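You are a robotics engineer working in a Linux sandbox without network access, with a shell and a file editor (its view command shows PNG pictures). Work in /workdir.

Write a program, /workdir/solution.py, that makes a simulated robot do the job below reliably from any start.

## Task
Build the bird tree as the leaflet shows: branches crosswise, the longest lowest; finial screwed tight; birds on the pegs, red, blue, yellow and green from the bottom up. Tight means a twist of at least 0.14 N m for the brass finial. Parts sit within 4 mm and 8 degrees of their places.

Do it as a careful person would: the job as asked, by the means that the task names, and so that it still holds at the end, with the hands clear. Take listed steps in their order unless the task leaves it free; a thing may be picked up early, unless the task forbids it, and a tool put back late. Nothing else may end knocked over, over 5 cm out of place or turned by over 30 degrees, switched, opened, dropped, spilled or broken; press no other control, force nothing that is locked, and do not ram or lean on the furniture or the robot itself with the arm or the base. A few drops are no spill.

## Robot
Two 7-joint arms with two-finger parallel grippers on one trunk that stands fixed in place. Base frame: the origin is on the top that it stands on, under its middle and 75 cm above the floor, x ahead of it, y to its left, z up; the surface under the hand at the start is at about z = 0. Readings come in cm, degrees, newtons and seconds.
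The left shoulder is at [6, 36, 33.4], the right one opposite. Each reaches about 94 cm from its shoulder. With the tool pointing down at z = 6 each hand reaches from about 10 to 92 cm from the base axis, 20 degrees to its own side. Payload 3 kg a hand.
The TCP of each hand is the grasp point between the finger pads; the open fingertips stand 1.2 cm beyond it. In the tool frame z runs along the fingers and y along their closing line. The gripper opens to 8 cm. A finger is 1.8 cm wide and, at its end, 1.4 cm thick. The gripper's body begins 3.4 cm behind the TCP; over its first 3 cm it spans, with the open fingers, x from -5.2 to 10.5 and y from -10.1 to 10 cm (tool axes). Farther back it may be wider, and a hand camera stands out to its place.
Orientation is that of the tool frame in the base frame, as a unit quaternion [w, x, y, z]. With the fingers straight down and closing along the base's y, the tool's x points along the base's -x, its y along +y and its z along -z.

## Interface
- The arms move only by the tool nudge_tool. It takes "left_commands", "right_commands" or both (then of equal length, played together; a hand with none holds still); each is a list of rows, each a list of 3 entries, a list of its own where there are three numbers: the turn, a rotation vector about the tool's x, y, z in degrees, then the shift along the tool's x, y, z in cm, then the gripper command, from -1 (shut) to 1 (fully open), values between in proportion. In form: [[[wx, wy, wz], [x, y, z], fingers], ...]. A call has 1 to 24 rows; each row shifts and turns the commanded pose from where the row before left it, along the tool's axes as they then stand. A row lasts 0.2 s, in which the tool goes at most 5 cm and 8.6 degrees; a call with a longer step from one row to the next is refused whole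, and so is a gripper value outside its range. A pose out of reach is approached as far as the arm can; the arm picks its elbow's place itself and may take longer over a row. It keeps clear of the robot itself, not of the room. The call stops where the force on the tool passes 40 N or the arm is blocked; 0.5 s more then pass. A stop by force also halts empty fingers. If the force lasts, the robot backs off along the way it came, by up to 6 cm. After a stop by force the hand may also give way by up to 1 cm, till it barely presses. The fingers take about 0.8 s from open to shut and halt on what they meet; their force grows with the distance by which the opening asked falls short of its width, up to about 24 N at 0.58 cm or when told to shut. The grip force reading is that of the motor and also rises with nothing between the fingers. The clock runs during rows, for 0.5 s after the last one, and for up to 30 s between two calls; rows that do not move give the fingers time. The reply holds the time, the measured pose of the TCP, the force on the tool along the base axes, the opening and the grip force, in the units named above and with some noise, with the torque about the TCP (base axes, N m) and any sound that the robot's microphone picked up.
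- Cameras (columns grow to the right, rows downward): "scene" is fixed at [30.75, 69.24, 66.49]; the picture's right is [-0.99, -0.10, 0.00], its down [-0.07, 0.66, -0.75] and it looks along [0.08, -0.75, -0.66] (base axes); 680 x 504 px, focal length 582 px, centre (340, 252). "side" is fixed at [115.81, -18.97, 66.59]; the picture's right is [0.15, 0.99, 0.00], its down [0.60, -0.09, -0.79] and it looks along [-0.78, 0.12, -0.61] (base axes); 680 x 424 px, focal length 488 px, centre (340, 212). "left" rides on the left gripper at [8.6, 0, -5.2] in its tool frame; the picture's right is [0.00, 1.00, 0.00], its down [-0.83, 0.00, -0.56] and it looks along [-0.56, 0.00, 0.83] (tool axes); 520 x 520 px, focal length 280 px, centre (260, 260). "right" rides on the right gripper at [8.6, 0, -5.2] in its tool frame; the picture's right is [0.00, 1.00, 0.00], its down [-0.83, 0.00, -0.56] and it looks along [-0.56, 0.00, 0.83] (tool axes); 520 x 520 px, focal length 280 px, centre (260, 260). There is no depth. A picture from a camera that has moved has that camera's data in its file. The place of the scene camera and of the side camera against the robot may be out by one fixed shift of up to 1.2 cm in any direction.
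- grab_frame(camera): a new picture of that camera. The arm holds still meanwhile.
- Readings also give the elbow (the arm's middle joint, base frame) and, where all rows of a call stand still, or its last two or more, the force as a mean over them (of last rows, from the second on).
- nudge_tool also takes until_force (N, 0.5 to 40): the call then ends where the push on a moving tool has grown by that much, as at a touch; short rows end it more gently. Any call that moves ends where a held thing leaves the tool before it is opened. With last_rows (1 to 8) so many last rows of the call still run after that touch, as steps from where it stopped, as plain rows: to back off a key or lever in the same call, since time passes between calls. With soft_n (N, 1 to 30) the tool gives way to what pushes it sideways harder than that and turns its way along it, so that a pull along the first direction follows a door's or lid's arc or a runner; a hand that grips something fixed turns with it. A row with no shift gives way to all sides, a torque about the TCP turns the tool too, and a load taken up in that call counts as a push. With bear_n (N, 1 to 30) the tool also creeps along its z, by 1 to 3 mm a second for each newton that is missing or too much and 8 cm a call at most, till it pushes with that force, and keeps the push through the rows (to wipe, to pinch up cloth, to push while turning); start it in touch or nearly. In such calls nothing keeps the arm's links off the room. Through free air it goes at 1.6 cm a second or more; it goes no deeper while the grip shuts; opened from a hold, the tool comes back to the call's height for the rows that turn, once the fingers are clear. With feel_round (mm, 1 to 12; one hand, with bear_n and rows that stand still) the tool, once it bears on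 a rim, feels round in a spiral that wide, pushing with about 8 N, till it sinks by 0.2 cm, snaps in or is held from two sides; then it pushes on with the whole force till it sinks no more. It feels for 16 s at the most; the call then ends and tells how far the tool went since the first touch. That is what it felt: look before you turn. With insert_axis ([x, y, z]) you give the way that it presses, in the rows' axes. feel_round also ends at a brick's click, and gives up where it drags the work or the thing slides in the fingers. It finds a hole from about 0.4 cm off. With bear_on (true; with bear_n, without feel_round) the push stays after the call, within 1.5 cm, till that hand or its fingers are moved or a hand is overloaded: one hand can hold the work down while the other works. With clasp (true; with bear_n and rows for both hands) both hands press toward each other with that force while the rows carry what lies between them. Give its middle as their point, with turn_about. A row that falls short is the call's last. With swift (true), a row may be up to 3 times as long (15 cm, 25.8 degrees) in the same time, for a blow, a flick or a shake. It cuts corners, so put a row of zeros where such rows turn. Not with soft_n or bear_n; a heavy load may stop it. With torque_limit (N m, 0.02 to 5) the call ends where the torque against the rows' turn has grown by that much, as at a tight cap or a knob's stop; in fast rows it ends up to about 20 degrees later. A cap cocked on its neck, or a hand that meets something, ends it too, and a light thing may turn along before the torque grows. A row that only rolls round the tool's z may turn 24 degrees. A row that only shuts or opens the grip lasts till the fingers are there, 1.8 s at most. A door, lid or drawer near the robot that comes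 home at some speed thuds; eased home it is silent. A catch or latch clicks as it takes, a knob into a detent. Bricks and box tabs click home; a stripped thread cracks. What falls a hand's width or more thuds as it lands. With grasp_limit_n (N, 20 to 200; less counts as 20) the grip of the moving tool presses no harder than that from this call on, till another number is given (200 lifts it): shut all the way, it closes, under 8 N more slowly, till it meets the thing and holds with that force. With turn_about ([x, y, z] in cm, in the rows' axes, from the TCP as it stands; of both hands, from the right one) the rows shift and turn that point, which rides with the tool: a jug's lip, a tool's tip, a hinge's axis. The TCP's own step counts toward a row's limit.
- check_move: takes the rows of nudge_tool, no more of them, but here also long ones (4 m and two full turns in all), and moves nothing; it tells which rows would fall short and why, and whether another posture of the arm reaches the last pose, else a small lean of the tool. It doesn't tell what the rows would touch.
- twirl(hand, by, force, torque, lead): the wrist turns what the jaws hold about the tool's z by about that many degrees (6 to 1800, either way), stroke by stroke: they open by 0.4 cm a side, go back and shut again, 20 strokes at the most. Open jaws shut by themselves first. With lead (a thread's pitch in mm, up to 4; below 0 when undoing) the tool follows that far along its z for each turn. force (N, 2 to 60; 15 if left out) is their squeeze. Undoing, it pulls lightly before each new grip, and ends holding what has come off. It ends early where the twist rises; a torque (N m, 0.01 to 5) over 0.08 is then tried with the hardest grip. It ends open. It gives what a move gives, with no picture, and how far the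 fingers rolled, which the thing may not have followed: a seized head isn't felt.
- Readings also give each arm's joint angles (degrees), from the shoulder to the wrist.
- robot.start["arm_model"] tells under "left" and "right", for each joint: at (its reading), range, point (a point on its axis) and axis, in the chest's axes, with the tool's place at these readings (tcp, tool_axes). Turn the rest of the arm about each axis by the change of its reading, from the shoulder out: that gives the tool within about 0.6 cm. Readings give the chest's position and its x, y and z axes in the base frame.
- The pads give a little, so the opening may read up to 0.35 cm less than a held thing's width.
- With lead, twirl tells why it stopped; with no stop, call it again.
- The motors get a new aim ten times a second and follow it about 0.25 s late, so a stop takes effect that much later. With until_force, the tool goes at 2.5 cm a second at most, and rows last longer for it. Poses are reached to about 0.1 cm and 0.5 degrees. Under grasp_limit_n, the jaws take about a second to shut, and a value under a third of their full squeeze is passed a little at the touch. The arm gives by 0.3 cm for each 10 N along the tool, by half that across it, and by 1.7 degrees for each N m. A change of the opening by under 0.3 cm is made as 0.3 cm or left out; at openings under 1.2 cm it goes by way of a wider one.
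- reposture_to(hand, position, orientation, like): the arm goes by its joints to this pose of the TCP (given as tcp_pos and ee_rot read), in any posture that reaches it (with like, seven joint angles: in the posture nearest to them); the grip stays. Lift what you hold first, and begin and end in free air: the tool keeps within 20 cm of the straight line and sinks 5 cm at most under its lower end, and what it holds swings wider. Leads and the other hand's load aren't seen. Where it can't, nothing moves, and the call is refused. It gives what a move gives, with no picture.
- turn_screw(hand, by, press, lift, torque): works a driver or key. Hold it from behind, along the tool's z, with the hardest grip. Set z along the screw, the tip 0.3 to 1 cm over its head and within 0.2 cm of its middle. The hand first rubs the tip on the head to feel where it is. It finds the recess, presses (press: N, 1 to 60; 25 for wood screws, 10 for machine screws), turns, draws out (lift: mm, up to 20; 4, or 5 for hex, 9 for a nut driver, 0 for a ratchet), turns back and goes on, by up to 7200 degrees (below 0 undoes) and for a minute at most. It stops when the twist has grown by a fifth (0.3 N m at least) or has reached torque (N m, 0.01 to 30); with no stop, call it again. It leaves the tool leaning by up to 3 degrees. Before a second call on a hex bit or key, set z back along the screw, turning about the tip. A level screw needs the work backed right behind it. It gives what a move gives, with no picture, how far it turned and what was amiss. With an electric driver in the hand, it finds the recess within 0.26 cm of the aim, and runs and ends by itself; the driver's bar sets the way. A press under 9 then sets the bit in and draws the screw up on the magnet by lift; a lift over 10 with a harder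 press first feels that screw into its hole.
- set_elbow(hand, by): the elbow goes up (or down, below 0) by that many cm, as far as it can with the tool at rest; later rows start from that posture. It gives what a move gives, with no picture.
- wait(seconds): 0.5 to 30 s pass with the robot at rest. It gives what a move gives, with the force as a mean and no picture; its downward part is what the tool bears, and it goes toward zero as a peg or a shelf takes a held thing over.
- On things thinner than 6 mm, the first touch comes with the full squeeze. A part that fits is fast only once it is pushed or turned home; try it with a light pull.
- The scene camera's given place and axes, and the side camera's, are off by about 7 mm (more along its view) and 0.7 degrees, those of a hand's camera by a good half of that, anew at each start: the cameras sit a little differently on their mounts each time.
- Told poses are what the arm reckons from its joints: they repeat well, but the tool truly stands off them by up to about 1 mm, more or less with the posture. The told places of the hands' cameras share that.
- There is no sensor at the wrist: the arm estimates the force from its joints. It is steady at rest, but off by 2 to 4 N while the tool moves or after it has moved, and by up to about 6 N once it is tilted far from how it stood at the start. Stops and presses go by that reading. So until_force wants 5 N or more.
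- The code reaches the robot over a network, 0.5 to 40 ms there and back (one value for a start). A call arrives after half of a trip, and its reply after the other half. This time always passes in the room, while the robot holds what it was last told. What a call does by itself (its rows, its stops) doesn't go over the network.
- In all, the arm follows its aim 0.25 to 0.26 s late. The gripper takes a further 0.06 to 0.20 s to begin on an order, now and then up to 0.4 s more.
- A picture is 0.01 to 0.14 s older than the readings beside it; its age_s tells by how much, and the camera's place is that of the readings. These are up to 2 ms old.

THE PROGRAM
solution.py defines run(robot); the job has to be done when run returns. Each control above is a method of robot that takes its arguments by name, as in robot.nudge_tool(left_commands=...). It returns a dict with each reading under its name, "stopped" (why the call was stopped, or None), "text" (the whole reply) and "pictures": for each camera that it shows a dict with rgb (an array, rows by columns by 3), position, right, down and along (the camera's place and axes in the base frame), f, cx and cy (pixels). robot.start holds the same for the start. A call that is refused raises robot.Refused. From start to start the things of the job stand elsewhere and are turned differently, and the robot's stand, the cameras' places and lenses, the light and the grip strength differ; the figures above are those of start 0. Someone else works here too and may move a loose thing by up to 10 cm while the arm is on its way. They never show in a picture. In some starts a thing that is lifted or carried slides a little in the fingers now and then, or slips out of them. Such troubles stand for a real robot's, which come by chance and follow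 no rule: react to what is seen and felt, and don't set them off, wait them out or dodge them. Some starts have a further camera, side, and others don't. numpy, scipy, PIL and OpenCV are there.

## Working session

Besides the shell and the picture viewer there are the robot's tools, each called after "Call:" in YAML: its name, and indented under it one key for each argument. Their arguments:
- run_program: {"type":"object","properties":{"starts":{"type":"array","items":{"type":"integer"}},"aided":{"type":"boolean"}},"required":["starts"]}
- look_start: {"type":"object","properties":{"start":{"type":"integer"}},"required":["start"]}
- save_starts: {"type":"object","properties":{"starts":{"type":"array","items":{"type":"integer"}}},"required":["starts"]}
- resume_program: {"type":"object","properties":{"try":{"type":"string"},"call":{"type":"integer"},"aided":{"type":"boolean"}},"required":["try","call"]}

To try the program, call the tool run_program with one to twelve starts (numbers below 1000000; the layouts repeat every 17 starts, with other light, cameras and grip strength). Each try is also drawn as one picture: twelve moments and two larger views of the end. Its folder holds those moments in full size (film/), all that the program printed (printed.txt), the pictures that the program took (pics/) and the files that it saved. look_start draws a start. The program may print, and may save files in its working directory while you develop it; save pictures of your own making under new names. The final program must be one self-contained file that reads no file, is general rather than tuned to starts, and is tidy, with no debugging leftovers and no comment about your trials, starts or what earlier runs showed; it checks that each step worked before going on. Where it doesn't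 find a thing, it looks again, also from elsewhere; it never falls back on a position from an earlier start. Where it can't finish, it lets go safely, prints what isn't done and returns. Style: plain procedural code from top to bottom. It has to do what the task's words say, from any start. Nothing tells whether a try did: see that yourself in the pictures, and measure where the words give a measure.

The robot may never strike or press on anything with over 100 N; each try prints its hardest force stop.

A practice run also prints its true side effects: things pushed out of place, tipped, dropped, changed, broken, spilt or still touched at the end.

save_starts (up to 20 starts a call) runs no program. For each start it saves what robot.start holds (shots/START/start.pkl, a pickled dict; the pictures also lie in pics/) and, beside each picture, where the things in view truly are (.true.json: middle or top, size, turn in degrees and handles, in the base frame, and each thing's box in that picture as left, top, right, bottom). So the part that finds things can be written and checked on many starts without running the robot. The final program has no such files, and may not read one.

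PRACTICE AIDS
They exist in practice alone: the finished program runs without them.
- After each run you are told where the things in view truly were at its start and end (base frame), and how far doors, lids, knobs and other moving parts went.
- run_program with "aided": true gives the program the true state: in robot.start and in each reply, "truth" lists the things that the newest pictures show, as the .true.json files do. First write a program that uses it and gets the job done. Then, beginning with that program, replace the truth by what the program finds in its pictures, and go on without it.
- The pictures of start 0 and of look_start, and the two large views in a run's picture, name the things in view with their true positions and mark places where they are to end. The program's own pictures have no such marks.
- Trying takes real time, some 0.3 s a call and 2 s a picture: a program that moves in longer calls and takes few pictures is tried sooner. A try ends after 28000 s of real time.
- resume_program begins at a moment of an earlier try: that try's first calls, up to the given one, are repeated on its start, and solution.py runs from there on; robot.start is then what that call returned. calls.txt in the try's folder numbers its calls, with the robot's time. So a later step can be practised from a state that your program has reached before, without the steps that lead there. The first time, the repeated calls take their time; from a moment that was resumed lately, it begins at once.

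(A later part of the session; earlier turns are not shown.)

View /workdir/runs/035_start94/ov/0199_find_branch.jpg

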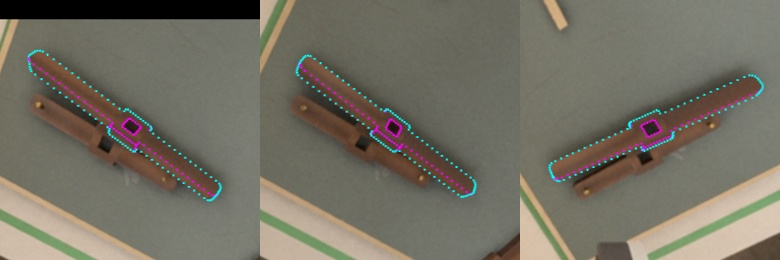

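```bash
cd /workdir; cat src/i_act.py
```

```text
# ---------------------------------------------------------------- keeping track of the parts

GOOD_MATCH, FAIR_MATCH, POOR_MATCH = 0.68, 0.55, 0.42


def shows(part, pose, view):
    """Whether a picture has a clear sight of a part's middle."""
    middle = centre_of(part.shape, pose)[None]
    seen = apply(inv(eye_of(view)), middle)
    hidden = any(crossing(seen, np.zeros(3), box_planes(box))[1][0] for box in covers_for(part, pose)(view))
    return not hidden and pick_pixels(view.free, project(view, middle))[0]


def lose(part, place):
    part.hand, part.pose, part.built, part.last_place = None, None, False, place


def refit(part, views):
    """Fits a loose part anew to close pictures; it counts as lost if it is not there any more."""
    place, heading = centre_of(part.shape, part.pose), long_axis(part, part.pose)[0]
    fit = settled(part, part.pose, views)
    for enough, lifted in ((GOOD_MATCH, False), (FAIR_MATCH + 0.05, True)):
        if fit[1] < enough:
            fit = max(fit, fit_at(part, place, heading, views, lifted), key=lambda fit: fit[1])
    part.pose = fit[0]
    if fit[1] < FAIR_MATCH:
        lose(part, place)


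def notice_changes(place, views):
    """Fits those loose parts near a place anew that the pictures do not show just where they were."""
    for part in job.parts:
        pose = part.pose
        if pose is not None and not part.built and norm((centre_of(part.shape, pose) - place)[:2]) < 16:
            clear = [view for view in views if shows(part, pose, view)]
            cover = colour_cover(part.shape.pieces[:1], pose[None], clear, part.kind)[0]
            if len(clear) > 1 and cover < 0.7:
                refit(part, clear)
                if part.pose is None and cover > 0.25:
                    part.pose = pose


def search(part):
    """Looks for a lost part: first where it was last, then all over the table, then from in between."""
    around = floor_grid(np.array([-6.0, 6]), np.array([-6.0, 6]), 0).reshape(-1, 3) + part.last_place * (1, 1, 0)
    views = []
    for spots in (list(around), table_spots((-9, 11), (-36, -18, 0, 18, 36)),
                  table_spots((-20, 1, 18), (-48, -27, -9, 9, 27, 48))):
        views += views_of_table(spots, 28)
        notice_changes(part.last_place, views[:len(around)])
        find_parts(views, FAIR_MATCH, lifts=(0, 1.2))
        if part.pose is not None:
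            return
    raise Failure("the %s was not found" % part.name)


def is_held(part):
    return job.now[part.hand + "_width"] > 0.6 * part.width


def check_hold(part):
    if not is_held(part):
        lose(part, tool_pose(part.hand)[:3, 3])
        raise Setback("it slipped out of the fingers")


def fit_held(part, start, views, spread):
    """A held part's pose in the hand, fitted from a guess on, with its match and how swollen it looks."""
    covers = covers_for(part, views[0].tool @ start)
    pivot = shift(*centre_of(part.shape, start) * (part.shape.outline[0] == 0))

    def posed(numbers):
        return pivot @ nudge(numbers[:6] * spread[:6]) @ inv(pivot) @ start

    def swelling(numbers):
        return (part.swelling or 0) + numbers[6] * spread[6]

    def placing(numbers, view):
        return inv(eye_of(view)) @ view.tool @ posed(numbers) @ swell(part.shape, swelling(numbers))

    numbers, quality, _ = fit_edges(part.shape, placing, 7, views, part.kind, covers)
    return posed(numbers), quality, swelling(numbers)


def fit_in_hand(part, views):
    """Fits a held part to its hand's pictures; it stays near where it was unless it has plainly slid or turned."""
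    check_hold(part)
    swelling = 1.0 if part.swelling is None else 0.3
    narrow, wide = (0.07, 0.05, 0.07, 1.2, 1.5, 2, swelling), (0.4, 0.08, 0.4, 3, 8, 5, 0.3)
    pose, quality, swelling = fit_held(part, part.in_hand, views, narrow)
    pivot, down = shift(*centre_of(part.shape, pose) * (part.shape.outline[0] == 0)), -views[0].tool[2, :3] * (1, 0, 1)
    starts = [pose, moved(pose, down), *(pivot @ turn("y", angle) @ inv(pivot) @ pose for angle in (-14, 14))]
    other = max((fit_held(part, start, views, wide) for start in starts), key=lambda fit: fit[1])[0]
    other, better, _ = fit_held(part, other, views, (0.2, 0.05, 0.2, 1.2, 3, 2, 0.3))
    if better > quality + 0.06:
        pose, quality = other, better
    elif part.swelling is None:
        part.swelling = swelling
    if part.kind == "stem":
        pose = pose @ turn("z", (heading_of(pose[1]) + 45) % 90 - 45)  # The flat pads square it up.
    part.in_hand = pose
    return quality


def fit_mate(part, views):
    """Fits the thing that a part is to go on to the pictures of the hand that brings it."""
    mate = mate_of(part)
    tilt = 3.0 if sum(other.built for other in job.parts if other.kind == part.kind) == 1 else 1.0
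    spread = {None: (0.1, 0.1, 0.05, 0, 0, 0.3), "stem": (0.15, 0.15, 0.07, 0.8, 0.8, 2),
              "branch": (0.15, 0.15, 0.12, 0.5, tilt, 2.5)}
    pose, quality = fit_pose(mate.shape, mate.seat, views, spread[mate.kind], mate.kind, covers_for(mate, mate.seat))
    if quality > POOR_MATCH:
        mate.pose = pose
    return quality


# ---------------------------------------------------------------- taking hold and letting go

PAD_GIVE = 0.12


def move(hand, goal, pace=4.0):
    stopped = slide(hand, goal, pace)
    if stopped:
        raise Setback(stopped)


def feel_to(hand, goal, pace, force):
    """Moves toward a pose till something is touched; tells how far short of it that was."""
    stopped = slide(hand, goal, pace, until_force=force)
    if stopped and "left the tool" in stopped:
        raise Setback(stopped)
    return norm(goal[:3, 3] - tool_pose(hand)[:3, 3]) if stopped else 0.0


def withdraw(hand, distance):
    """Takes hand and arm away from what they are close to: upward or backward, or aside if that is much freer."""
    job.moving, tool = hand, job.aim[hand]
    ways = [up * np.array([0, 0, 1]) - (1 - up) * tool[:3, 2] for up in (1, 0.5, 0)]
    ways += [(job.site @ turn("z", angle))[:3, 0] + (0, 0, rise) for angle in range(0, 360, 45) for rise in (0, 0.5, 2)]
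    paths = np.array([[moved(tool, way / norm(way) * distance * k / 6) for k in range(1, 7)] for way in ways])
    cost = np.exp(-4 * room_around(hand, paths.reshape(-1, 4, 4))).reshape(len(ways), -1).sum(1)
    cost[3:] = 2 * cost[3:] + 0.01
    move(hand, paths[cost.argmin(), -1], 1.5)


def views_beside(hand, tool, back):
    """Pictures from either side, some way behind a pose that the tool is to reach."""
    park(HANDS[hand == "left"])
    steps, cloud, boxes = sidesteps(back), carried_cloud(hand), obstacles(hand)
    for side, more in product((0, 1), (1.5, 2.1)):
        wider = list(steps)
        wider[side] = sidesteps(back)[side] * np.array([1, more, 1])
        roomy = least_gap(tool[None] @ shift(*wider[side]), cloud, boxes)[0] > 0.9
        if roomy and np.isfinite(best_postures(hand, tool[None], 0.3, wider)[1][0]):
            steps = wider
    go_to(hand, tool, steps)
    first = look(hand)
    move(hand, tool @ shift(*steps[1]))
    return [first, look(hand)]


def widest_opening(hand, part, tool, width):
    """How far the jaws can open round a part without touching anything else."""
    more = np.array([0, 0.3, 0.6, 0.9, 1.2])
    room = room_for(hand, part, np.array([tool] * len(more)), width + more, [(0, 0, 0), (0, 0, -2), (0, 0, -4)])
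    return width + JAW_ROOM + more[room > 0.7 * min(room[0], 0.4)].max(initial=0)


def pick_up(part):
    """Chooses a grasp, looks at the part from just behind it, takes it and lifts it."""
    hand, grasp = choose_grasp(part, HANDS)
    if hand is None:
        job.failed = []
        lose(part, centre_of(part.shape, part.pose))
        raise Setback("there is no room to take it")
    tool = part.pose @ grasp.taken
    set_opening(hand, widest_opening(hand, part, tool, grasp.width))
    views = views_beside(hand, tool, LOOK_BACK)
    refit(part, views)
    notice_changes(tool[:3, 3], views)
    find_parts(views, GOOD_MATCH)
    if part.pose is None:
        raise Setback("it is not where it was")
    _, grasp = choose_grasp(part, [hand], like=tool)
    if grasp is None:
        raise Setback("it lies otherwise than it did")
    tool = part.pose @ grasp.taken
    opening = widest_opening(hand, part, tool, grasp.width)
    if abs(opening - job.now[hand + "_width"]) > 0.25:
        set_opening(hand, opening)
    move(hand, tool @ shift(z=1 - LOOK_BACK))
    if feel_to(hand, tool, 0.5, 7) > 0.35:
        raise Setback("the hand met something on its way")
    reached = tool_pose(hand)
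    width = set_opening(hand, 0) + PAD_GIVE
    if abs(width - grasp.width) > min(0.35, 0.55 * grasp.width):
        set_opening(hand, opening)
        raise Setback("the jaws closed to %.1f cm instead of %.1f cm" % (width, grasp.width))
    part.hand, part.width, part.in_hand = hand, grasp.width, inv(grasp.held)
    part.swelling, part.misses, part.cramped = None, 0, False
    part.in_hand[[0, 2], 3] += (inv(reached) @ tool)[[0, 2], 3]
    withdraw(hand, 3)
    fit_in_hand(part, [look(hand)])


def let_go(part, back):
    """Opens the jaws and backs off."""
    hand, tool = part.hand, job.aim[part.hand]
    set_opening(hand, widest_opening(hand, part, tool, part.width))
    part.hand, part.pose = None, tool @ part.in_hand
    move(hand, tool @ shift(z=-back), 1.0)


def put_down(part):
    """Puts a held part on a free spot of the board, upright if the grasp allows."""
    hand, (tool, upright) = part.hand, choose_stopover(part)
    if tool is None:
        raise Setback("there is no room to put it down")
    go_to(hand, tool, [(0, 0, -4)])
    move(hand, tool @ shift(z=-1.5))
    check_hold(part)
    feel_to(hand, tool, 0.25, 5)
    let_go(part, LOOK_BACK)
    if upright:
        part.pose = shift(*part.pose[:2, 3], BOARD_TOP) @ turn("z", heading_of(part.pose[:, 0]))


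# ---------------------------------------------------------------- putting a part in its place

THREAD_PITCH, TIGHT_TWIST, LEAST_TURNS = 1.0, 0.2, 4.5


def choose_seat(part, like=None):
    """The best seat for a held part and the height above it to let go at, or None. With like, one near that seat."""
    poses, entry = seats(part)
    cost, drop = (values[0] for values in mount_costs(part.hand, part, inv(part.in_hand)[None], np.array([part.width])))
    if like is not None:
        at_hand = can_slide_to(part.hand, raised(poses @ inv(part.in_hand), poses[0], entry))
        cost[~(at_hand & resembles(like, poses, 2))] = np.inf
    return (poses[cost.argmin()], drop[cost.argmin()]) if np.isfinite(cost.min()) else (None, None)


def height_above(part, seat, axis):
    return ((tool_pose(part.hand) @ part.in_hand - seat)[:3, 3]) @ axis[:3, 2]


def has_turned(part, view):
    """Whether a held part has plainly given way in the fingers; only then is its new place noted."""
    before = part.in_hand
    quality = fit_in_hand(part, [view])
    twist = rotation_between(before, part.in_hand)[:2 if part.kind in ROUND_KINDS else 3]
    slid = norm(centre_of(part.shape, part.in_hand) - centre_of(part.shape, before))
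    if quality > 0.45 and (norm(twist) > 9 or slid > 0.55):
        return True
    part.in_hand = before
    return False


def branch_sag(bird, seat, view):
    """How far a lowered bird has pushed its branch down, which it does when it misses the peg."""
    branch = mate_of(bird)
    perch, covers = inv(branch.pose) @ seat, covers_for(branch, branch.pose)
    level = fit_pose(branch.shape, branch.pose, [view], (0.05, 0.05, 0.03, 0.3, 3, 0.7), "branch", covers)
    tipped = branch.pose @ turn("y", np.degrees(PEG_HEIGHT / perch[0, 3]))
    pushed = fit_pose(branch.shape, tipped, [view], (0.05, 0.05, 0.03, 0.3, 0.7, 0.7), "branch", covers)
    pose = pushed[0] if pushed[1] > max(level[1] + 0.06, POOR_MATCH) else level[0]
    return (seat - pose @ perch)[2, 3]


def trial_seats(part, seat):
    """A seat, then ever farther places on a spiral round it.

    For the close-fitting stem the spiral is finer and drawn out along the fingers, and it is also turned a little.
    A bird gets one trial for each look, since a miss shifts its branch.
    """
    if part.kind == "stem":
        spacing, count, twist = (0.07, 0.036, 0), 36, 1.3
    else:
        spacing, count, twist = (0.09, 0.09, 0), 1 if part.kind in BIRD_COLOURS else 12, 0
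    axes = turn("z", heading_of((seat @ inv(part.in_hand))[:, 2]))[:3, :3]
    offsets = [axes @ (turn("z", 137.5 * k)[:3, 0] * spacing) * np.sqrt(k) for k in range(count)]
    return [moved(seat, offset) @ turn("z", twist * ((k + 1) % 3 - 1)) for k, offset in enumerate(offsets)]


def thread_on(part, seat, drop):
    """Lowers a held part onto its mate, and tries again close by when it meets a rim."""
    hand, (poses, entry) = part.hand, seats(part)
    axis = poses[0]
    engaged = entry - {"stem": 0.6, "spacer": 1.3, "branch": 1.3, "finial": -0.1}.get(part.kind, 0.5)
    for trial in trial_seats(part, seat):
        aim = trial @ inv(part.in_hand)
        move(hand, raised(aim, axis, entry + 0.4), 1.0)
        feel_to(hand, raised(aim, axis, max(drop, engaged - 0.5, 0.05)), 0.15, 5)
        if height_above(part, seat, axis) < engaged:
            view = look(hand)
            if has_turned(part, view):
                break
            if part.kind not in BIRD_COLOURS or branch_sag(part, seat, view) < 0.6 + 0.1 * part.misses:
                if drop < engaged - 0.5:
                    feel_to(hand, raised(aim, axis, drop), 0.3, 8)
                return
        move(hand, raised(aim, axis, entry + 0.4), 1.0)
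    move(hand, raised(aim, axis, entry + HOVER), 1.0)
    part.misses += 1
    raise Setback("it would not go on")


def twirl(hand, by, **options):
    """Turns the finial along its thread; tells how far, and why that ended early, if so."""
    reply = call("twirl", hand=hand, by=by, force=20, lead=np.sign(by) * THREAD_PITCH, **options)
    job.aim[hand], job.grip[hand] = tool_pose(hand), job.now[hand + "_width"] / 4 - 1
    return reply.get("fingers rolled", 0), reply["stopped"] or ""


def screw_tight(part):
    """Turns the finial till it is tight after enough turns.

    Where it binds early it is backed off and started again. Jaws that slide off it take it once more, a little deeper.
    """
    hand, tool, turned, slid_off = part.hand, job.aim[part.hand], 0, False
    for _ in range(9):
        rolled, stopped = twirl(hand, 720, torque=TIGHT_TWIST)
        turned += rolled
        if job.now[hand + "_width"] < part.width - 0.4:
            set_opening(hand, part.width + 1.2)
            if slid_off:
                lose(part, tool[:3, 3])
                raise Setback("it slipped out of the fingers")
            feel_to(hand, tool @ shift(z=0.4), 0.3, 5)
            slid_off = True
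        elif "rose to the torque" in stopped and turned > 360 * LEAST_TURNS:
            return
        elif stopped and rolled < 45:
            twirl(hand, -min(turned + 90, 1800))
            turned = 0
    let_go(part, AIM_BACK)
    raise Failure("the finial does not screw down tight")


def is_seated(part, views):
    """Whether some pictures show a part on its seat."""
    fit_mate(part, views)
    seat = mate_of(part).pose @ inv(mate_of(part).seat) @ part.seat
    spread = (0.15, 0.15, 0.25, 2, 2, 0 if part.kind in ROUND_KINDS else 4)
    pose, quality = fit_pose(part.shape, seat, views, spread, part.kind, covers_for(part, seat))
    off = norm(centre_of(part.shape, pose) - centre_of(part.shape, seat))
    return quality > POOR_MATCH and off < 0.45 and norm(rotation_between(seat, pose)[:2]) < 8


def confirm(part, hand):
    """Looks at a part's seat from one side after another till it is seen there."""
    part.pose, part.built = part.seat, True
    middle, headings = centre_of(part.shape, part.seat), range(0, 360, 30)
    poses = np.vstack([view_poses(middle, 20, headings, (-60, -45)), view_poses(middle, 27, headings, (-50, -25))])
    extra, views = np.repeat([0.0, 3.0], len(poses) // 2), []
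    for hand in [hand] * 4 + [HANDS[hand == "left"]] * 3:
        view = look_from(hand, poses, extra)
        if view is not None:
            views.append(view)
            extra += np.where(norm(rotation_between(view.tool, poses), axis=1) < 40, np.inf, 0)
            if len(views) > 1 and is_seated(part, views[-2:]):
                return
    lose(part, part.seat[:3, 3])
    raise Setback("it is not seen in its place")


def mount(part):
    """Puts a held part in its place; false if it is not held in a way that allows that."""
    hand = part.hand
    seat, drop = choose_seat(part)
    if seat is None or part.misses > 1:
        return False
    poses, entry = seats(part)
    views = views_beside(hand, raised(seat @ inv(part.in_hand), poses[0], entry + HOVER), AIM_BACK)
    fit_in_hand(part, views)
    fit_mate(part, views)
    seat, drop = choose_seat(part, like=seat)
    if seat is None:
        raise Setback("it cannot go on as it is held")
    hover = raised(seat @ inv(part.in_hand), poses[0], entry + HOVER)
    move(hand, hover @ shift(z=-AIM_BACK))
    move(hand, hover, 1.5)
    try:
        thread_on(part, seat, -0.3 if part.kind == "stem" else drop)
    except Setback:
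        if part.hand is None or is_held(part) or part.kind == "finial":
            raise
    if part.kind == "finial":
        screw_tight(part)
    if part.kind in ("stem", *ROUND_KINDS):
        seat = seats(part)[0][0]
    part.seat = mate_of(part).seat @ inv(mate_of(part).pose) @ seat
    try:
        let_go(part, AIM_BACK)
    except Setback:
        part.pose = part.seat
        withdraw(hand, AIM_BACK)
    confirm(part, hand)
    return True


# ---------------------------------------------------------------- the job

def held_part():
    return next((part for part in job.parts if part.hand is not None), None)


def recover(part):
    """After a setback: notes a lost part and takes the hand out of any tight spot."""
    hand = job.moving
    try:
        if held_part() is not None:
            check_hold(held_part())
    except Setback:
        set_opening(hand, 4)
    if part.pose is not None and job.tried:
        job.failed.append(job.tried)
    if room_around(hand, job.aim[hand][None])[0] < 1.8:
        withdraw(hand, 4)


def install(part):
    """Works on a part till it is seen in its place."""
    job.due, job.worked_out, job.failed, troubled = part, {}, [], False
    for _ in range(22):
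        try:
            if troubled:
                recover(part)
            troubled = False
            if held_part() is None:
                if part.pose is None:
                    search(part)
                pick_up(next_to_take(part))
            if part.hand is not None and mount(part):
                return
            put_down(held_part())
        except Setback as trouble:
            print("%s: %s" % (part.name, trouble))
            troubled = True
    raise Failure("the %s could not be put on" % part.name)


def prepare():
    views = get_bearings()
    job.parts = kit()
    find_parts(views, 0.5)
    job.unseen = []


def take_awkward_first(part):
    """Of the loose parts that are just like one, lets the one that leans most be the next."""
    alike = [other for other in job.parts if other.kind == part.kind and other.shape is part.shape and not other.built]
    other = max(alike, key=lambda other: -1 if other.pose is None else lean_of(other.pose) // 15)
    part.pose, other.pose = other.pose, part.pose


def look_over():
    """Looks at every bird again; one that has come off no longer counts as built."""
    for part in job.parts:
        if part.kind in BIRD_COLOURS:
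            try:
                confirm(part, job.moving)
            except Setback as trouble:
                print("%s: %s" % (part.name, trouble))


def build():
    for _ in range(3):
        for part in job.parts:
            if not part.built:
                take_awkward_first(part)
                install(part)
        look_over()
        if all(part.built for part in job.parts):
            return


def clear_away(hand):
    """Sets down what a hand still holds, if need be right below it, and takes the arm to its rest."""
    for part in [part for part in job.parts if part.hand == hand]:
        try:
            put_down(part)
        except Setback:
            slide(hand, shift(z=-job.aim[hand][2, 3]) @ job.aim[hand], 0.5, until_force=5)
            set_opening(hand, part.width + 1.5)
            part.hand, part.pose = None, job.aim[hand] @ part.in_hand
            withdraw(hand, LOOK_BACK)
    park(hand)


def run(robot):
    wake_up(robot)
    try:
        prepare()
        build()
    except (Setback, Failure) as trouble:
        print("Giving up: %s." % trouble)
    for hand in sorted(HANDS, key=lambda hand: hand != job.moving):
        try:
            clear_away(hand)
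        except Setback as trouble:
            print("The %s arm stays where it is: %s." % (hand, trouble))
    missing = [part.name for part in job.parts if not part.built] if job.parts else ["the whole tree"]
    print("Not done: %s." % ", ".join(missing) if missing else "The bird tree is built.")
```

```bash
cd /workdir; cat src/g_find.py; cat dev/fake.py dev/x_drop.py mk.sh
```

```text
# ---------------------------------------------------------------- finding the parts

GRID_STEP = 0.4


def ground_height(points):
    """The height of the table, the board or the base under some points."""
    x, y, _ = np.moveaxis(np.abs(apply(inv(job.site), points)), -1, 0)
    on_board = (x < BOARD_HALF[0]) & (y < BOARD_HALF[1])
    return np.where(np.maximum(x, y) < BASE_HALF, BASE_TOP, BOARD_TOP * on_board)


def locate_leaflet(views):
    """Finds the leaning leaflet by the lines that frame its pictures, and notes it as an obstacle."""
    across, up = np.linspace(-20, 20, 40), np.linspace(1.5, 28.5, 24)
    lines = [(0, y, z) for y in across for z in (0.8, 9.7, 18.5, 27.2)]
    lines += [(0, y, z) for y in (-20.2, -10.1, 0, 10.1, 20.2) for z in up if z < 27 and (z > 9.7 or y < -10 or y > 20)]
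    lines = apply(turn("y", -30), np.array(lines))
    ink = []
    for view in views:
        grey = view.rgb.mean(2)
        paper = cv2.morphologyEx(grey, cv2.MORPH_CLOSE, np.ones((7, 7), np.uint8))
        ink.append(np.clip((paper - grey) / 15, 0, 1) * (paper > np.percentile(grey, 65)) * view.free)
    best = np.array([-17.5, -7.0, 0.0])
    for blur, reach, steps in ((2.5, (5, 13, 7), (21, 41, 11)), (1.0, (0.6, 0.8, 1.2), (9, 9, 9))):
        trials = np.array(list(product(*(np.linspace(b - r, b + r, n) for b, r, n in zip(best, reach, steps)))))
        frames = np.array([job.site @ shift(x, y) @ turn("z", heading) for x, y, heading in trials])
        points = apply(frames, lines)
        match = sum(pick_pixels(cv2.GaussianBlur(marks.astype(np.float32), (0, 0), blur), project(view, points)).mean(1)
                    for view, marks in zip(views, ink))
        best, frame = trials[match.argmax()], frames[match.argmax()]
    job.leaflet = [block((-3, -21.4, -1), (0.3, 21.4, 30.5), frame @ turn("y", -30))]


def top_view(views, kind, lift):
    """A grid over the table, and how much of a kind's colour the views see there on parts lifted off the ground.

    Known parts are left out, but not wholly if a lifted part may lie across them.
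    """
    grid = apply(job.site, floor_grid(np.arange(-40, 22, GRID_STEP), np.arange(-60, 59, GRID_STEP), 0))
    grid[..., 2] = ground_height(grid) + {"branch": 0.7, "stem": 1.2}.get(kind, 1.4) + lift
    seen, coloured = np.zeros((2, *grid.shape[:2]))
    for view in views:
        hidden = np.zeros(view.free.shape, np.uint8)
        for part in job.parts:
            if part.pose is not None and part.hand is None:
                for piece in part.shape.pieces[:3]:
                    paint_hull(hidden, project(view, apply(part.pose, piece)))
        trust = view.free * np.where(hidden, 0.04 * (lift > 0), 1)
        pixels = project(view, grid)
        weight = pick_pixels(trust, pixels) * (25 / norm(grid - eye_of(view)[:3, 3], axis=2)) ** 3
        seen += weight
        coloured += weight * pick_pixels(kind_mask(view, kind), pixels)
    return grid, (coloured / (seen + 0.15)).astype(np.float32)


def likely_places(grid, colour, outline, count):
    """The vacant places and headings where a patch of colour best matches a part's outline, a bar with round ends."""
    half, radius = outline
    ticks = GRID_STEP * np.arange(-int((half + radius + 2) / GRID_STEP), int((half + radius + 2) / GRID_STEP) + 1)
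    headings = np.arange(0, 180, 4) if half else [0]
    matches = []
    for heading in headings:
        along, across, _ = np.moveaxis(np.abs(apply(turn("z", -heading), floor_grid(ticks, ticks, 0))), -1, 0)
        beyond = np.hypot(np.maximum(along - half, 0), across) - radius
        inside, around = beyond < 0, (beyond > 0.5) & (beyond < 1.6)
        zones = [inside, inside & (along >= half - 1), around, around & (along >= half) & (across < radius)]
        weights = sum(sign * zone / zone.sum() for sign, zone in zip((0.5, 0.5, -0.5, -0.5), zones))
        matches.append(cv2.filter2D(colour, -1, weights.astype(np.float32)))
    match, best = np.max(matches, 0), np.argmax(matches, 0)
    places = []
    while len(places) < count and match.max() > 0.17:
        peak = np.unravel_index(match.argmax(), match.shape)
        if not is_taken(grid[peak]):
            places.append((grid[peak], headings[best[peak]] + heading_of(job.site[:, 0])))
        match[norm((grid - grid[peak])[..., :2], axis=2) < 2.2 + half / 4] = 0
    return places


def attitudes(kind, heading, slopes):
    """The ways in which a part of a kind may stand, and those in which it may lie or lean; a long one may slope."""
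    lines = [turn("z", heading) @ turn("y", -slope) for slope in slopes]
    if kind == "stem":
        return [line @ turn("y", 90) for line in lines], [line @ turn("y", -90) for line in lines]
    if kind == "branch":
        return lines, [line @ turn("x", roll) for line in lines for roll in (-25, 25, -55, 55, -90, 90, -149, 149, 180)]
    rolls = range(0, 360, 30) if kind in BIRD_COLOURS else [0]
    leans = {"spacer": (25, 60, 90), "finial": (30, 90, 120)}.get(kind, (30, 97))
    lying = [turn("z", toward) @ turn("y", lean) @ turn("z", roll)
             for lean, toward, roll in product(leans, range(0, 360, 24), rolls)]
    return [turn("z", roll) for roll in rolls], lying


def colour_cover(pieces, poses, views, kind):
    """For each pose, the share of some pieces' outer points that the views see in a kind's colour."""
    points = np.vstack([piece.mean(0) + 0.8 * (piece[::len(piece) // 12 + 1] - piece.mean(0)) for piece in pieces])
    seen, coloured = np.zeros((2, len(poses)))
    for view in views:
        pixels = project(view, apply(poses, points))
        free = pick_pixels(view.free, pixels)
        seen += free.sum(1)
        coloured += (free & pick_pixels(kind_mask(view, kind), pixels)).sum(1)
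    return coloured / (seen + 1)


def silhouette_match(shape, pose, views, kind):
    """How well the shape's silhouette and the patch of its colour there overlap, from 0 to 1."""
    shared, either = 0.0, 1.0
    for view in views:
        pieces = [project(view, apply(pose, piece)) for piece in shape.pieces]
        band = int(0.6 * view.focal / norm(centre_of(shape, pose) - eye_of(view)[:3, 3])) + 1
        left, top = np.maximum(np.vstack(pieces).min(0).astype(int) - band, 0)
        right, bottom = np.maximum(np.vstack(pieces).max(0).astype(int) + band, 0)
        free, coloured = (image[top:bottom, left:right] for image in (view.free, kind_mask(view, kind)))
        if free.size:
            inside = np.zeros(free.shape, np.uint8)
            for piece in pieces:
                paint_hull(inside, piece - (left, top))
            near = cv2.dilate(inside, np.ones((2 * band + 1, 2 * band + 1), np.uint8)) > 0
            shared += (free & coloured & (inside > 0)).sum()
            either += (free & near & (coloured | (inside > 0))).sum()
    return shared / either


def settled(part, pose, views):
    """A loose part's pose, fitted from a guess on, and its match. A round part gets its y axis level."""
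    shape, covers = part.shape, covers_for(part, pose)
    upright = lean_of(pose) < 0.1 and not shape.outline[0]
    if shape.outline[0]:
        spread = (0.25, 0.25, 0.3, 2.5, 2.5, 2)
    else:
        spread = (0.2, 0.2, 0.1, 0, 0, 9) if upright else (0.2, 0.2, 0.2, 9, 9, 9)
    pose, quality = fit_pose(shape, pose, views, spread, part.kind, covers)
    if part.kind == "spacer" and lean_of(pose) > 90:
        pose = pose @ shift(z=SPACER_HEIGHT) @ turn("x", 180)
    if part.kind in ROUND_KINDS:
        pose = shift(*pose[:3, 3]) @ turn("z", 0 if upright else heading_of(pose[:, 2])) @ turn("y", lean_of(pose))
    quality = np.sqrt(quality * silhouette_match(shape, pose, views, part.kind))
    if part.kind == "stem":
        quality *= 0.85 + 0.25 * colour_cover(shape.pieces[1:], pose[None], views, "finial")[0]
    elif not upright and lean_of(pose) > (100 if part.kind == "branch" else 0):
        quality *= 0.95
    height = clearance(shape, pose)
    if abs(height) > 0.3 and not shape.outline[0]:
        quality *= 0.93
    return moved(pose, (0, 0, -height if abs(height) < 0.3 else 0)), quality


def best_views(place, views):
    """The nearest views that show a place clearly."""
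    around = place + 1.5 * np.array(list(product((-1, 1), (-1, 1), [0])))
    views = [view for view in views if pick_pixels(view.free, project(view, around)).mean() > 0.7]
    views.sort(key=lambda view: norm(eye_of(view)[:3, 3] - place))
    reach = [norm(eye_of(view)[:3, 3] - place) for view in views]
    return [view for k, view in enumerate(views[:3]) if k < 2 or reach[k] < 1.5 * reach[0]]


def clearance(shape, poses):
    """How high a shape floats above the ground in some poses."""
    corners = apply(poses, shape.corners[::len(shape.corners) // 150 + 1])
    return (corners[..., 2] - ground_height(corners)).min(-1)


def grounded(shape, centres, turns, lifts):
    """The poses of a shape that is turned in some ways, some lifts off the ground, its middle over some points."""
    poses = np.array([shift(*centre) @ np.array(turns) @ shift(*-shape.middle) for centre in centres])
    poses[..., 2, 3] -= clearance(shape, poses)
    return np.concatenate([shift(z=lift) @ poses for lift in lifts])


def long_axis(part, pose):
    """The heading and the slope of a long part."""
    axis = pose[:3, 2 if part.kind == "stem" else 0]
    return heading_of(axis), np.degrees(np.arcsin(axis[2]))


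def fit_at(part, place, heading, views, lifted=False):
    """The best fit of a part at a place and its match, tried from the attitudes that suit its colour, then its edges.

    A lifted part may lie on other things.
    """
    shape, views = part.shape, best_views(place, views)
    if len(views) < 2:
        return None, 0.0
    steps = np.array(list(product((0, -0.35, 0.35), (0, -0.35, 0.35), [0])))
    lifts = (0, 0.5, 1, 1.7) if lifted else (0.7, 0) if part.kind == "stem" else [0]
    fits, tries = [], 2 + lifted
    for group in attitudes(part.kind, heading, np.arange(-18, 19, 4.5) if lifted else [0]):
        poses = grounded(shape, place + steps, group, lifts)
        cover = np.array([colour_cover(shape.pieces[:3], some, views, part.kind) for some in poses])
        poses = poses[cover.argmax(0), np.arange(len(group))][np.argsort(-cover.max(0))[:20]]
        poses = sorted(poses, key=lambda pose: -silhouette_match(shape, pose, views, part.kind))
        fits += [settled(part, pose, views) for pose in poses[:tries]]
    pose = max(fits, key=lambda fit: fit[1])[0]
    heading, slope = long_axis(part, pose)
    standing, lying = attitudes(part.kind, heading, [slope])
    lifts = [max(clearance(shape, pose), 0) if lifted or part.kind == "stem" else 0]
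    if part.kind in BIRD_COLOURS:
        poses = [*grounded(shape, [centre_of(shape, pose)], standing, lifts)[0],
                 *(pose @ turn("z", roll) for roll in range(15, 360, 15))]
    else:
        poses = grounded(shape, [centre_of(shape, pose)], standing + lying, lifts)[0]
    covers = covers_for(part, pose)
    poses = sorted(poses, key=lambda pose: -edge_match(shape, pose, views, part.kind, covers))
    return max(fits + [settled(part, pose, views) for pose in poses[:tries]], key=lambda fit: fit[1])


def find_parts(views, least, lifts=(0,)):
    """Gives a pose to each lost part that the views show; the best matches take their places first."""
    while True:
        lost, fits = [part for part in job.parts if part.pose is None], []
        groups = {}
        for part in lost:
            groups.setdefault((part.kind, id(part.shape)), []).append(part)
        for alike, lift in product(groups.values(), lifts):
            part, count = alike[0], len(alike) + 2 + 3 * (len(lost) < 4 and not lift)
            for place, heading in likely_places(*top_view(views, part.kind, lift), part.shape.outline, count):
                fits.append((*fit_at(part, place, heading, views, lift > 0), alike))
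        for pose, quality, alike in sorted(fits, key=lambda fit: -fit[1]):
            free = [part for part in alike if part.pose is None]
            if free and quality > least and not is_taken(centre_of(free[0].shape, pose)):
                free[0].pose = pose
        if all(part.pose is None for part in lost):
            return


def is_taken(place):
    known = [part for part in job.parts if part.pose is not None and part.hand is None]
    return any(gaps(place[None], part_boxes(part, part.pose))[0] < 0.1 for part in known)

import pickle,sys,importlib.util,subprocess,numpy as np
class Refused(Exception): pass
class Fake:
    Refused=Refused
    def __init__(s,i): s.start=pickle.load(open(f'/workdir/shots/{i}/start.pkl','rb'))
def load(*names):
    import glob,types
    fs=sorted(glob.glob('/workdir/src/*.py')) if not names else [glob.glob(f'/workdir/src/{n}*.py')[0] for n in names]
    m=types.ModuleType('sol')
    for f in fs: exec(compile(open(f).read(),f,'exec'),m.__dict__)
    return m
import glob,types
def data(i,m):
    "loads survey data of start i into module m's job; returns dict of view lists"
    f=sorted(glob.glob(f'/workdir/runs/*_start{i}/data.pkl'))[-1]
    D=pickle.load(open(f,'rb'));r=Fake(i%17);m.wake_up(r);m.job.site=D.pop('site')
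    for k in D: D[k]=[types.SimpleNamespace(**{**v,'rgb':v['rgb'].astype(np.float32),'kinds':{}}) for v in D[k]]
    for vs in D.values():
        for v in vs:
            if v.camera in m.HANDS:
                t=v.told@np.linalg.inv(m.CAMERA_MOUNT);t[:3,3]=v.tool[:3,3];v.tool=t;v.told=t@m.CAMERA_MOUNT;v.opening=8.0
    return D
import cv2
from PIL import Image
def logviews(m,run):
    out=[]
    for tag,cam,r in pickle.load(open(f'/workdir/runs/{run}/log.pkl','rb')):
        p=r['pictures'][cam];R=np.stack([p['right'],p['down'],p['along']],1)@m.CAMERA_MOUNT[:3,:3].T
        m.job.now[cam+'_tcp_pos']=p['position']-R@m.CAMERA_MOUNT[:3,3]-{'left':np.array([.08,-.055,0]),'right':np.array([-.07,-.06,.03])}.get(cam,0)
        v=m.as_view(cam,r['pictures'][cam]);v.tag=tag;out.append(v)
    return out
def overlay(m,shape,seen,v,size=300,half=None,covers=(),centre=None):
    c=m.apply(seen,(shape.corners.mean(0) if centre is None else np.array(centre))[None])[0]
    if half is None: half=np.linalg.norm(shape.corners-shape.corners.mean(0),axis=1).max()*1.25
    x=m.project(v,c[None],np.eye(4))[0];w=half/max(c[2],1)*v.focal;k=size/2/w
    A=np.array([[k,0,size/2-k*x[0]],[0,k,size/2-k*x[1]]])
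    im=cv2.warpAffine(v.rgb,A,(size,size),flags=cv2.INTER_CUBIC);im=(255*(np.clip(im,0,255)/255)**.75).astype(np.uint8)
    p,n,wt,o=m.visible_edges(shape,v,seen,covers)
    for q,oo in zip(m.project(v,p,np.linalg.inv(seen))@A[:,:2].T+A[:,2],o):
        cv2.circle(im,tuple(int(a) for a in np.rint(q*8)),5,(0,255,255) if oo else (255,0,255),-1,cv2.LINE_AA,3)
    return im
def show(ims,cols,f='/workdir/dev/o.png'):
    ims=list(ims)
    while len(ims)%cols: ims.append(ims[0]*0)
    Image.fromarray(np.vstack([np.hstack(ims[i:i+cols]) for i in range(0,len(ims),cols)])).save(f)
import json
def truth(i):
    T={}
    for f in glob.glob(f'/workdir/shots/{i%17}/pics/*.true.json'):
        for t in json.load(open(f))['things']: T[(t['name'],tuple(t['centre']))]=t
    return list(T.values())
STARTS=[1,13,0,4,7,10,11,12]
def surveyed(i,m):
    "sets m.job up as after get_bearings; returns the views"
    fs=sorted(glob.glob(f'/workdir/runs/*_start{i}/data2.pkl'))
    if fs:
        D=pickle.load(open(fs[-1],'rb'));m.wake_up(Fake(i%17))
        for k in ('site','lens','cast','leaflet'): setattr(m.job,k,D[k])
        return [types.SimpleNamespace(**{**v,'rgb':v['rgb'].astype(np.float32),'kinds':{}}) for v in D['views']]
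    D=data(i,m)
    for h in m.HANDS: m.calibrate(h,D['base_'+h]);m.calibrate(h,[v for v in D['base_'+h]+D['table']+D['over'] if v.camera==h]);m.balance_colours(h,D['base_'+h])
    m.locate_leaflet(D['table']+D['over'][1:3])
    return D['table']+D['base_left']+D['base_right']
def restore(m,run,n):
    "job as at a checkpoint"
    state,now,start=pickle.load(open(glob.glob(f'/workdir/runs/{run}*/ck/{n}.pkl')[0],'rb'))
    vars(m.job).clear();vars(m.job).update(state);m.job.now=now;m.job.robot=types.SimpleNamespace(start=start,Refused=Refused);m.job.worked_out={}
    for p,k in zip(m.job.parts,m.kit()): p.shape=k.shape;p.swelling=getattr(p,'swelling',None);p.misses=getattr(p,'misses',0);p.cramped=False;p.shallow=False
    m.job.base.shape=m.base_shape()
    m.job.due=next(p for p in m.job.parts if not p.built);return m.job.due
def refit_case(m,run,name,kit=[]):
    "job as at a kept fit; gives the part, the views and the record"
    D=pickle.load(open(glob.glob(f'/workdir/runs/{run}*/fits/{name}*.pkl')[0],'rb'));J=m.job
    for k in ('site','lens','cast','leaflet','now'): setattr(J,k,D[k])
    if not kit: kit+=m.kit()
    J.parts=[types.SimpleNamespace(shape=k.shape,**p) for k,p in zip(kit,D['parts'])]
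    J.base=types.SimpleNamespace(kind=None,shape=m.base_shape(),pose=D['base'],seat=J.site)
    V=[types.SimpleNamespace(**{**v,'rgb':(v['rgb'] if v['rgb'].ndim==3 else cv2.imdecode(v['rgb'],1)).astype(np.float32),'kinds':{}}) for v in D['views']]
    return J.parts[D['index']],V,D
def call_views(m,run,a,b):
    "the hand pictures of calls a..b of a run as views (job must be restored)"
    d=glob.glob(f'/workdir/runs/{run}*')[0]
    calls=[int(l.split()[0]) for l in open(d+'/calls.txt') if 'grab_frame' in l]
    pics=sorted([f for f in glob.glob(d+'/pics/*.png') if not f.split('/')[-1].startswith('000')],key=lambda f:int(f.split('/')[-1].split('_')[0]))
    out=[]
    for c,f in zip(calls,pics):
        cam=f.split('_')[-1][:-4]
        if a<=c<=b and cam in m.HANDS:
            p=json.load(open(f[:-4]+'.json'));p['rgb']=np.array(Image.open(f).convert('RGB'))
            R=np.stack([p['right'],p['down'],p['along']],1)@m.CAMERA_MOUNT[:3,:3].T
            m.job.now[cam+'_tcp_pos']=p['position']-R@m.CAMERA_MOUNT[:3,3]-{'left':np.array([.08,-.055,0]),'right':np.array([-.07,-.06,.03])}[cam]*0
            v=m.as_view(cam,p);v.call=c;out.append(v)
    return out

# ======== practice: let go of carried parts now and then, to exercise the recovery
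_rng = np.random.default_rng(int.from_bytes(_os.urandom(4), 'little')); _dropped = set(); _LIMIT = 4500
@_wrap('travel')
def _(f, hand, goal, end):
    part = next((p for p in job.parts if p.hand == hand), None)
    if part is not None and part.name not in _dropped:
        _dropped.add(part.name)
        way = find_way(hand, posture(hand), end)
        if way is not None and _rng.random() < (0.45 if part.kind in BIRD_COLOURS else 0.75):
            job.moving = hand; qs = np.vstack([np.linspace(a, b, 30) for a, b in zip([posture(hand), *way], way)]); T = arm_axes(hand, qs)[2]
            gone = np.cumsum(np.r_[0, norm(np.diff(T[:, :3, 3], axis=0), axis=1)]); k = np.searchsorted(gone, _rng.uniform(0, 16)); k = min(k, len(qs) - 1)
            for stop in way[:k // 30]: reposture(hand, arm_axes(hand, stop[None])[2][0], stop)
            reposture(hand, T[k], qs[k])
            _say('  DROP', part.name, (inv(job.site) @ T[k] @ part.in_hand)[:3, 3], 'lean', lean_of(T[k] @ part.in_hand).round())
            set_opening(hand, part.width + 0.9); call('wait', seconds=1); set_opening(hand, 0)
            raise Setback('test drop')
    return f(hand, goal, end)
#!/bin/bash
# mk.sh [run call [experiment.py]]  builds solution.py with practice hooks
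cd /workdir
(for f in src/*.py; do cat $f; echo; done; if [ -n "$1" ]; then echo "_RESUME=('$1',$2)"; else echo "_RESUME=None"; fi; cat dev/hooks.py $3) > solution.py
python -c "import ast;ast.parse(open('solution.py').read())" && python -m pyflakes solution.py 2>/dev/null | grep -v "redefinition of unused '_'" | head
```

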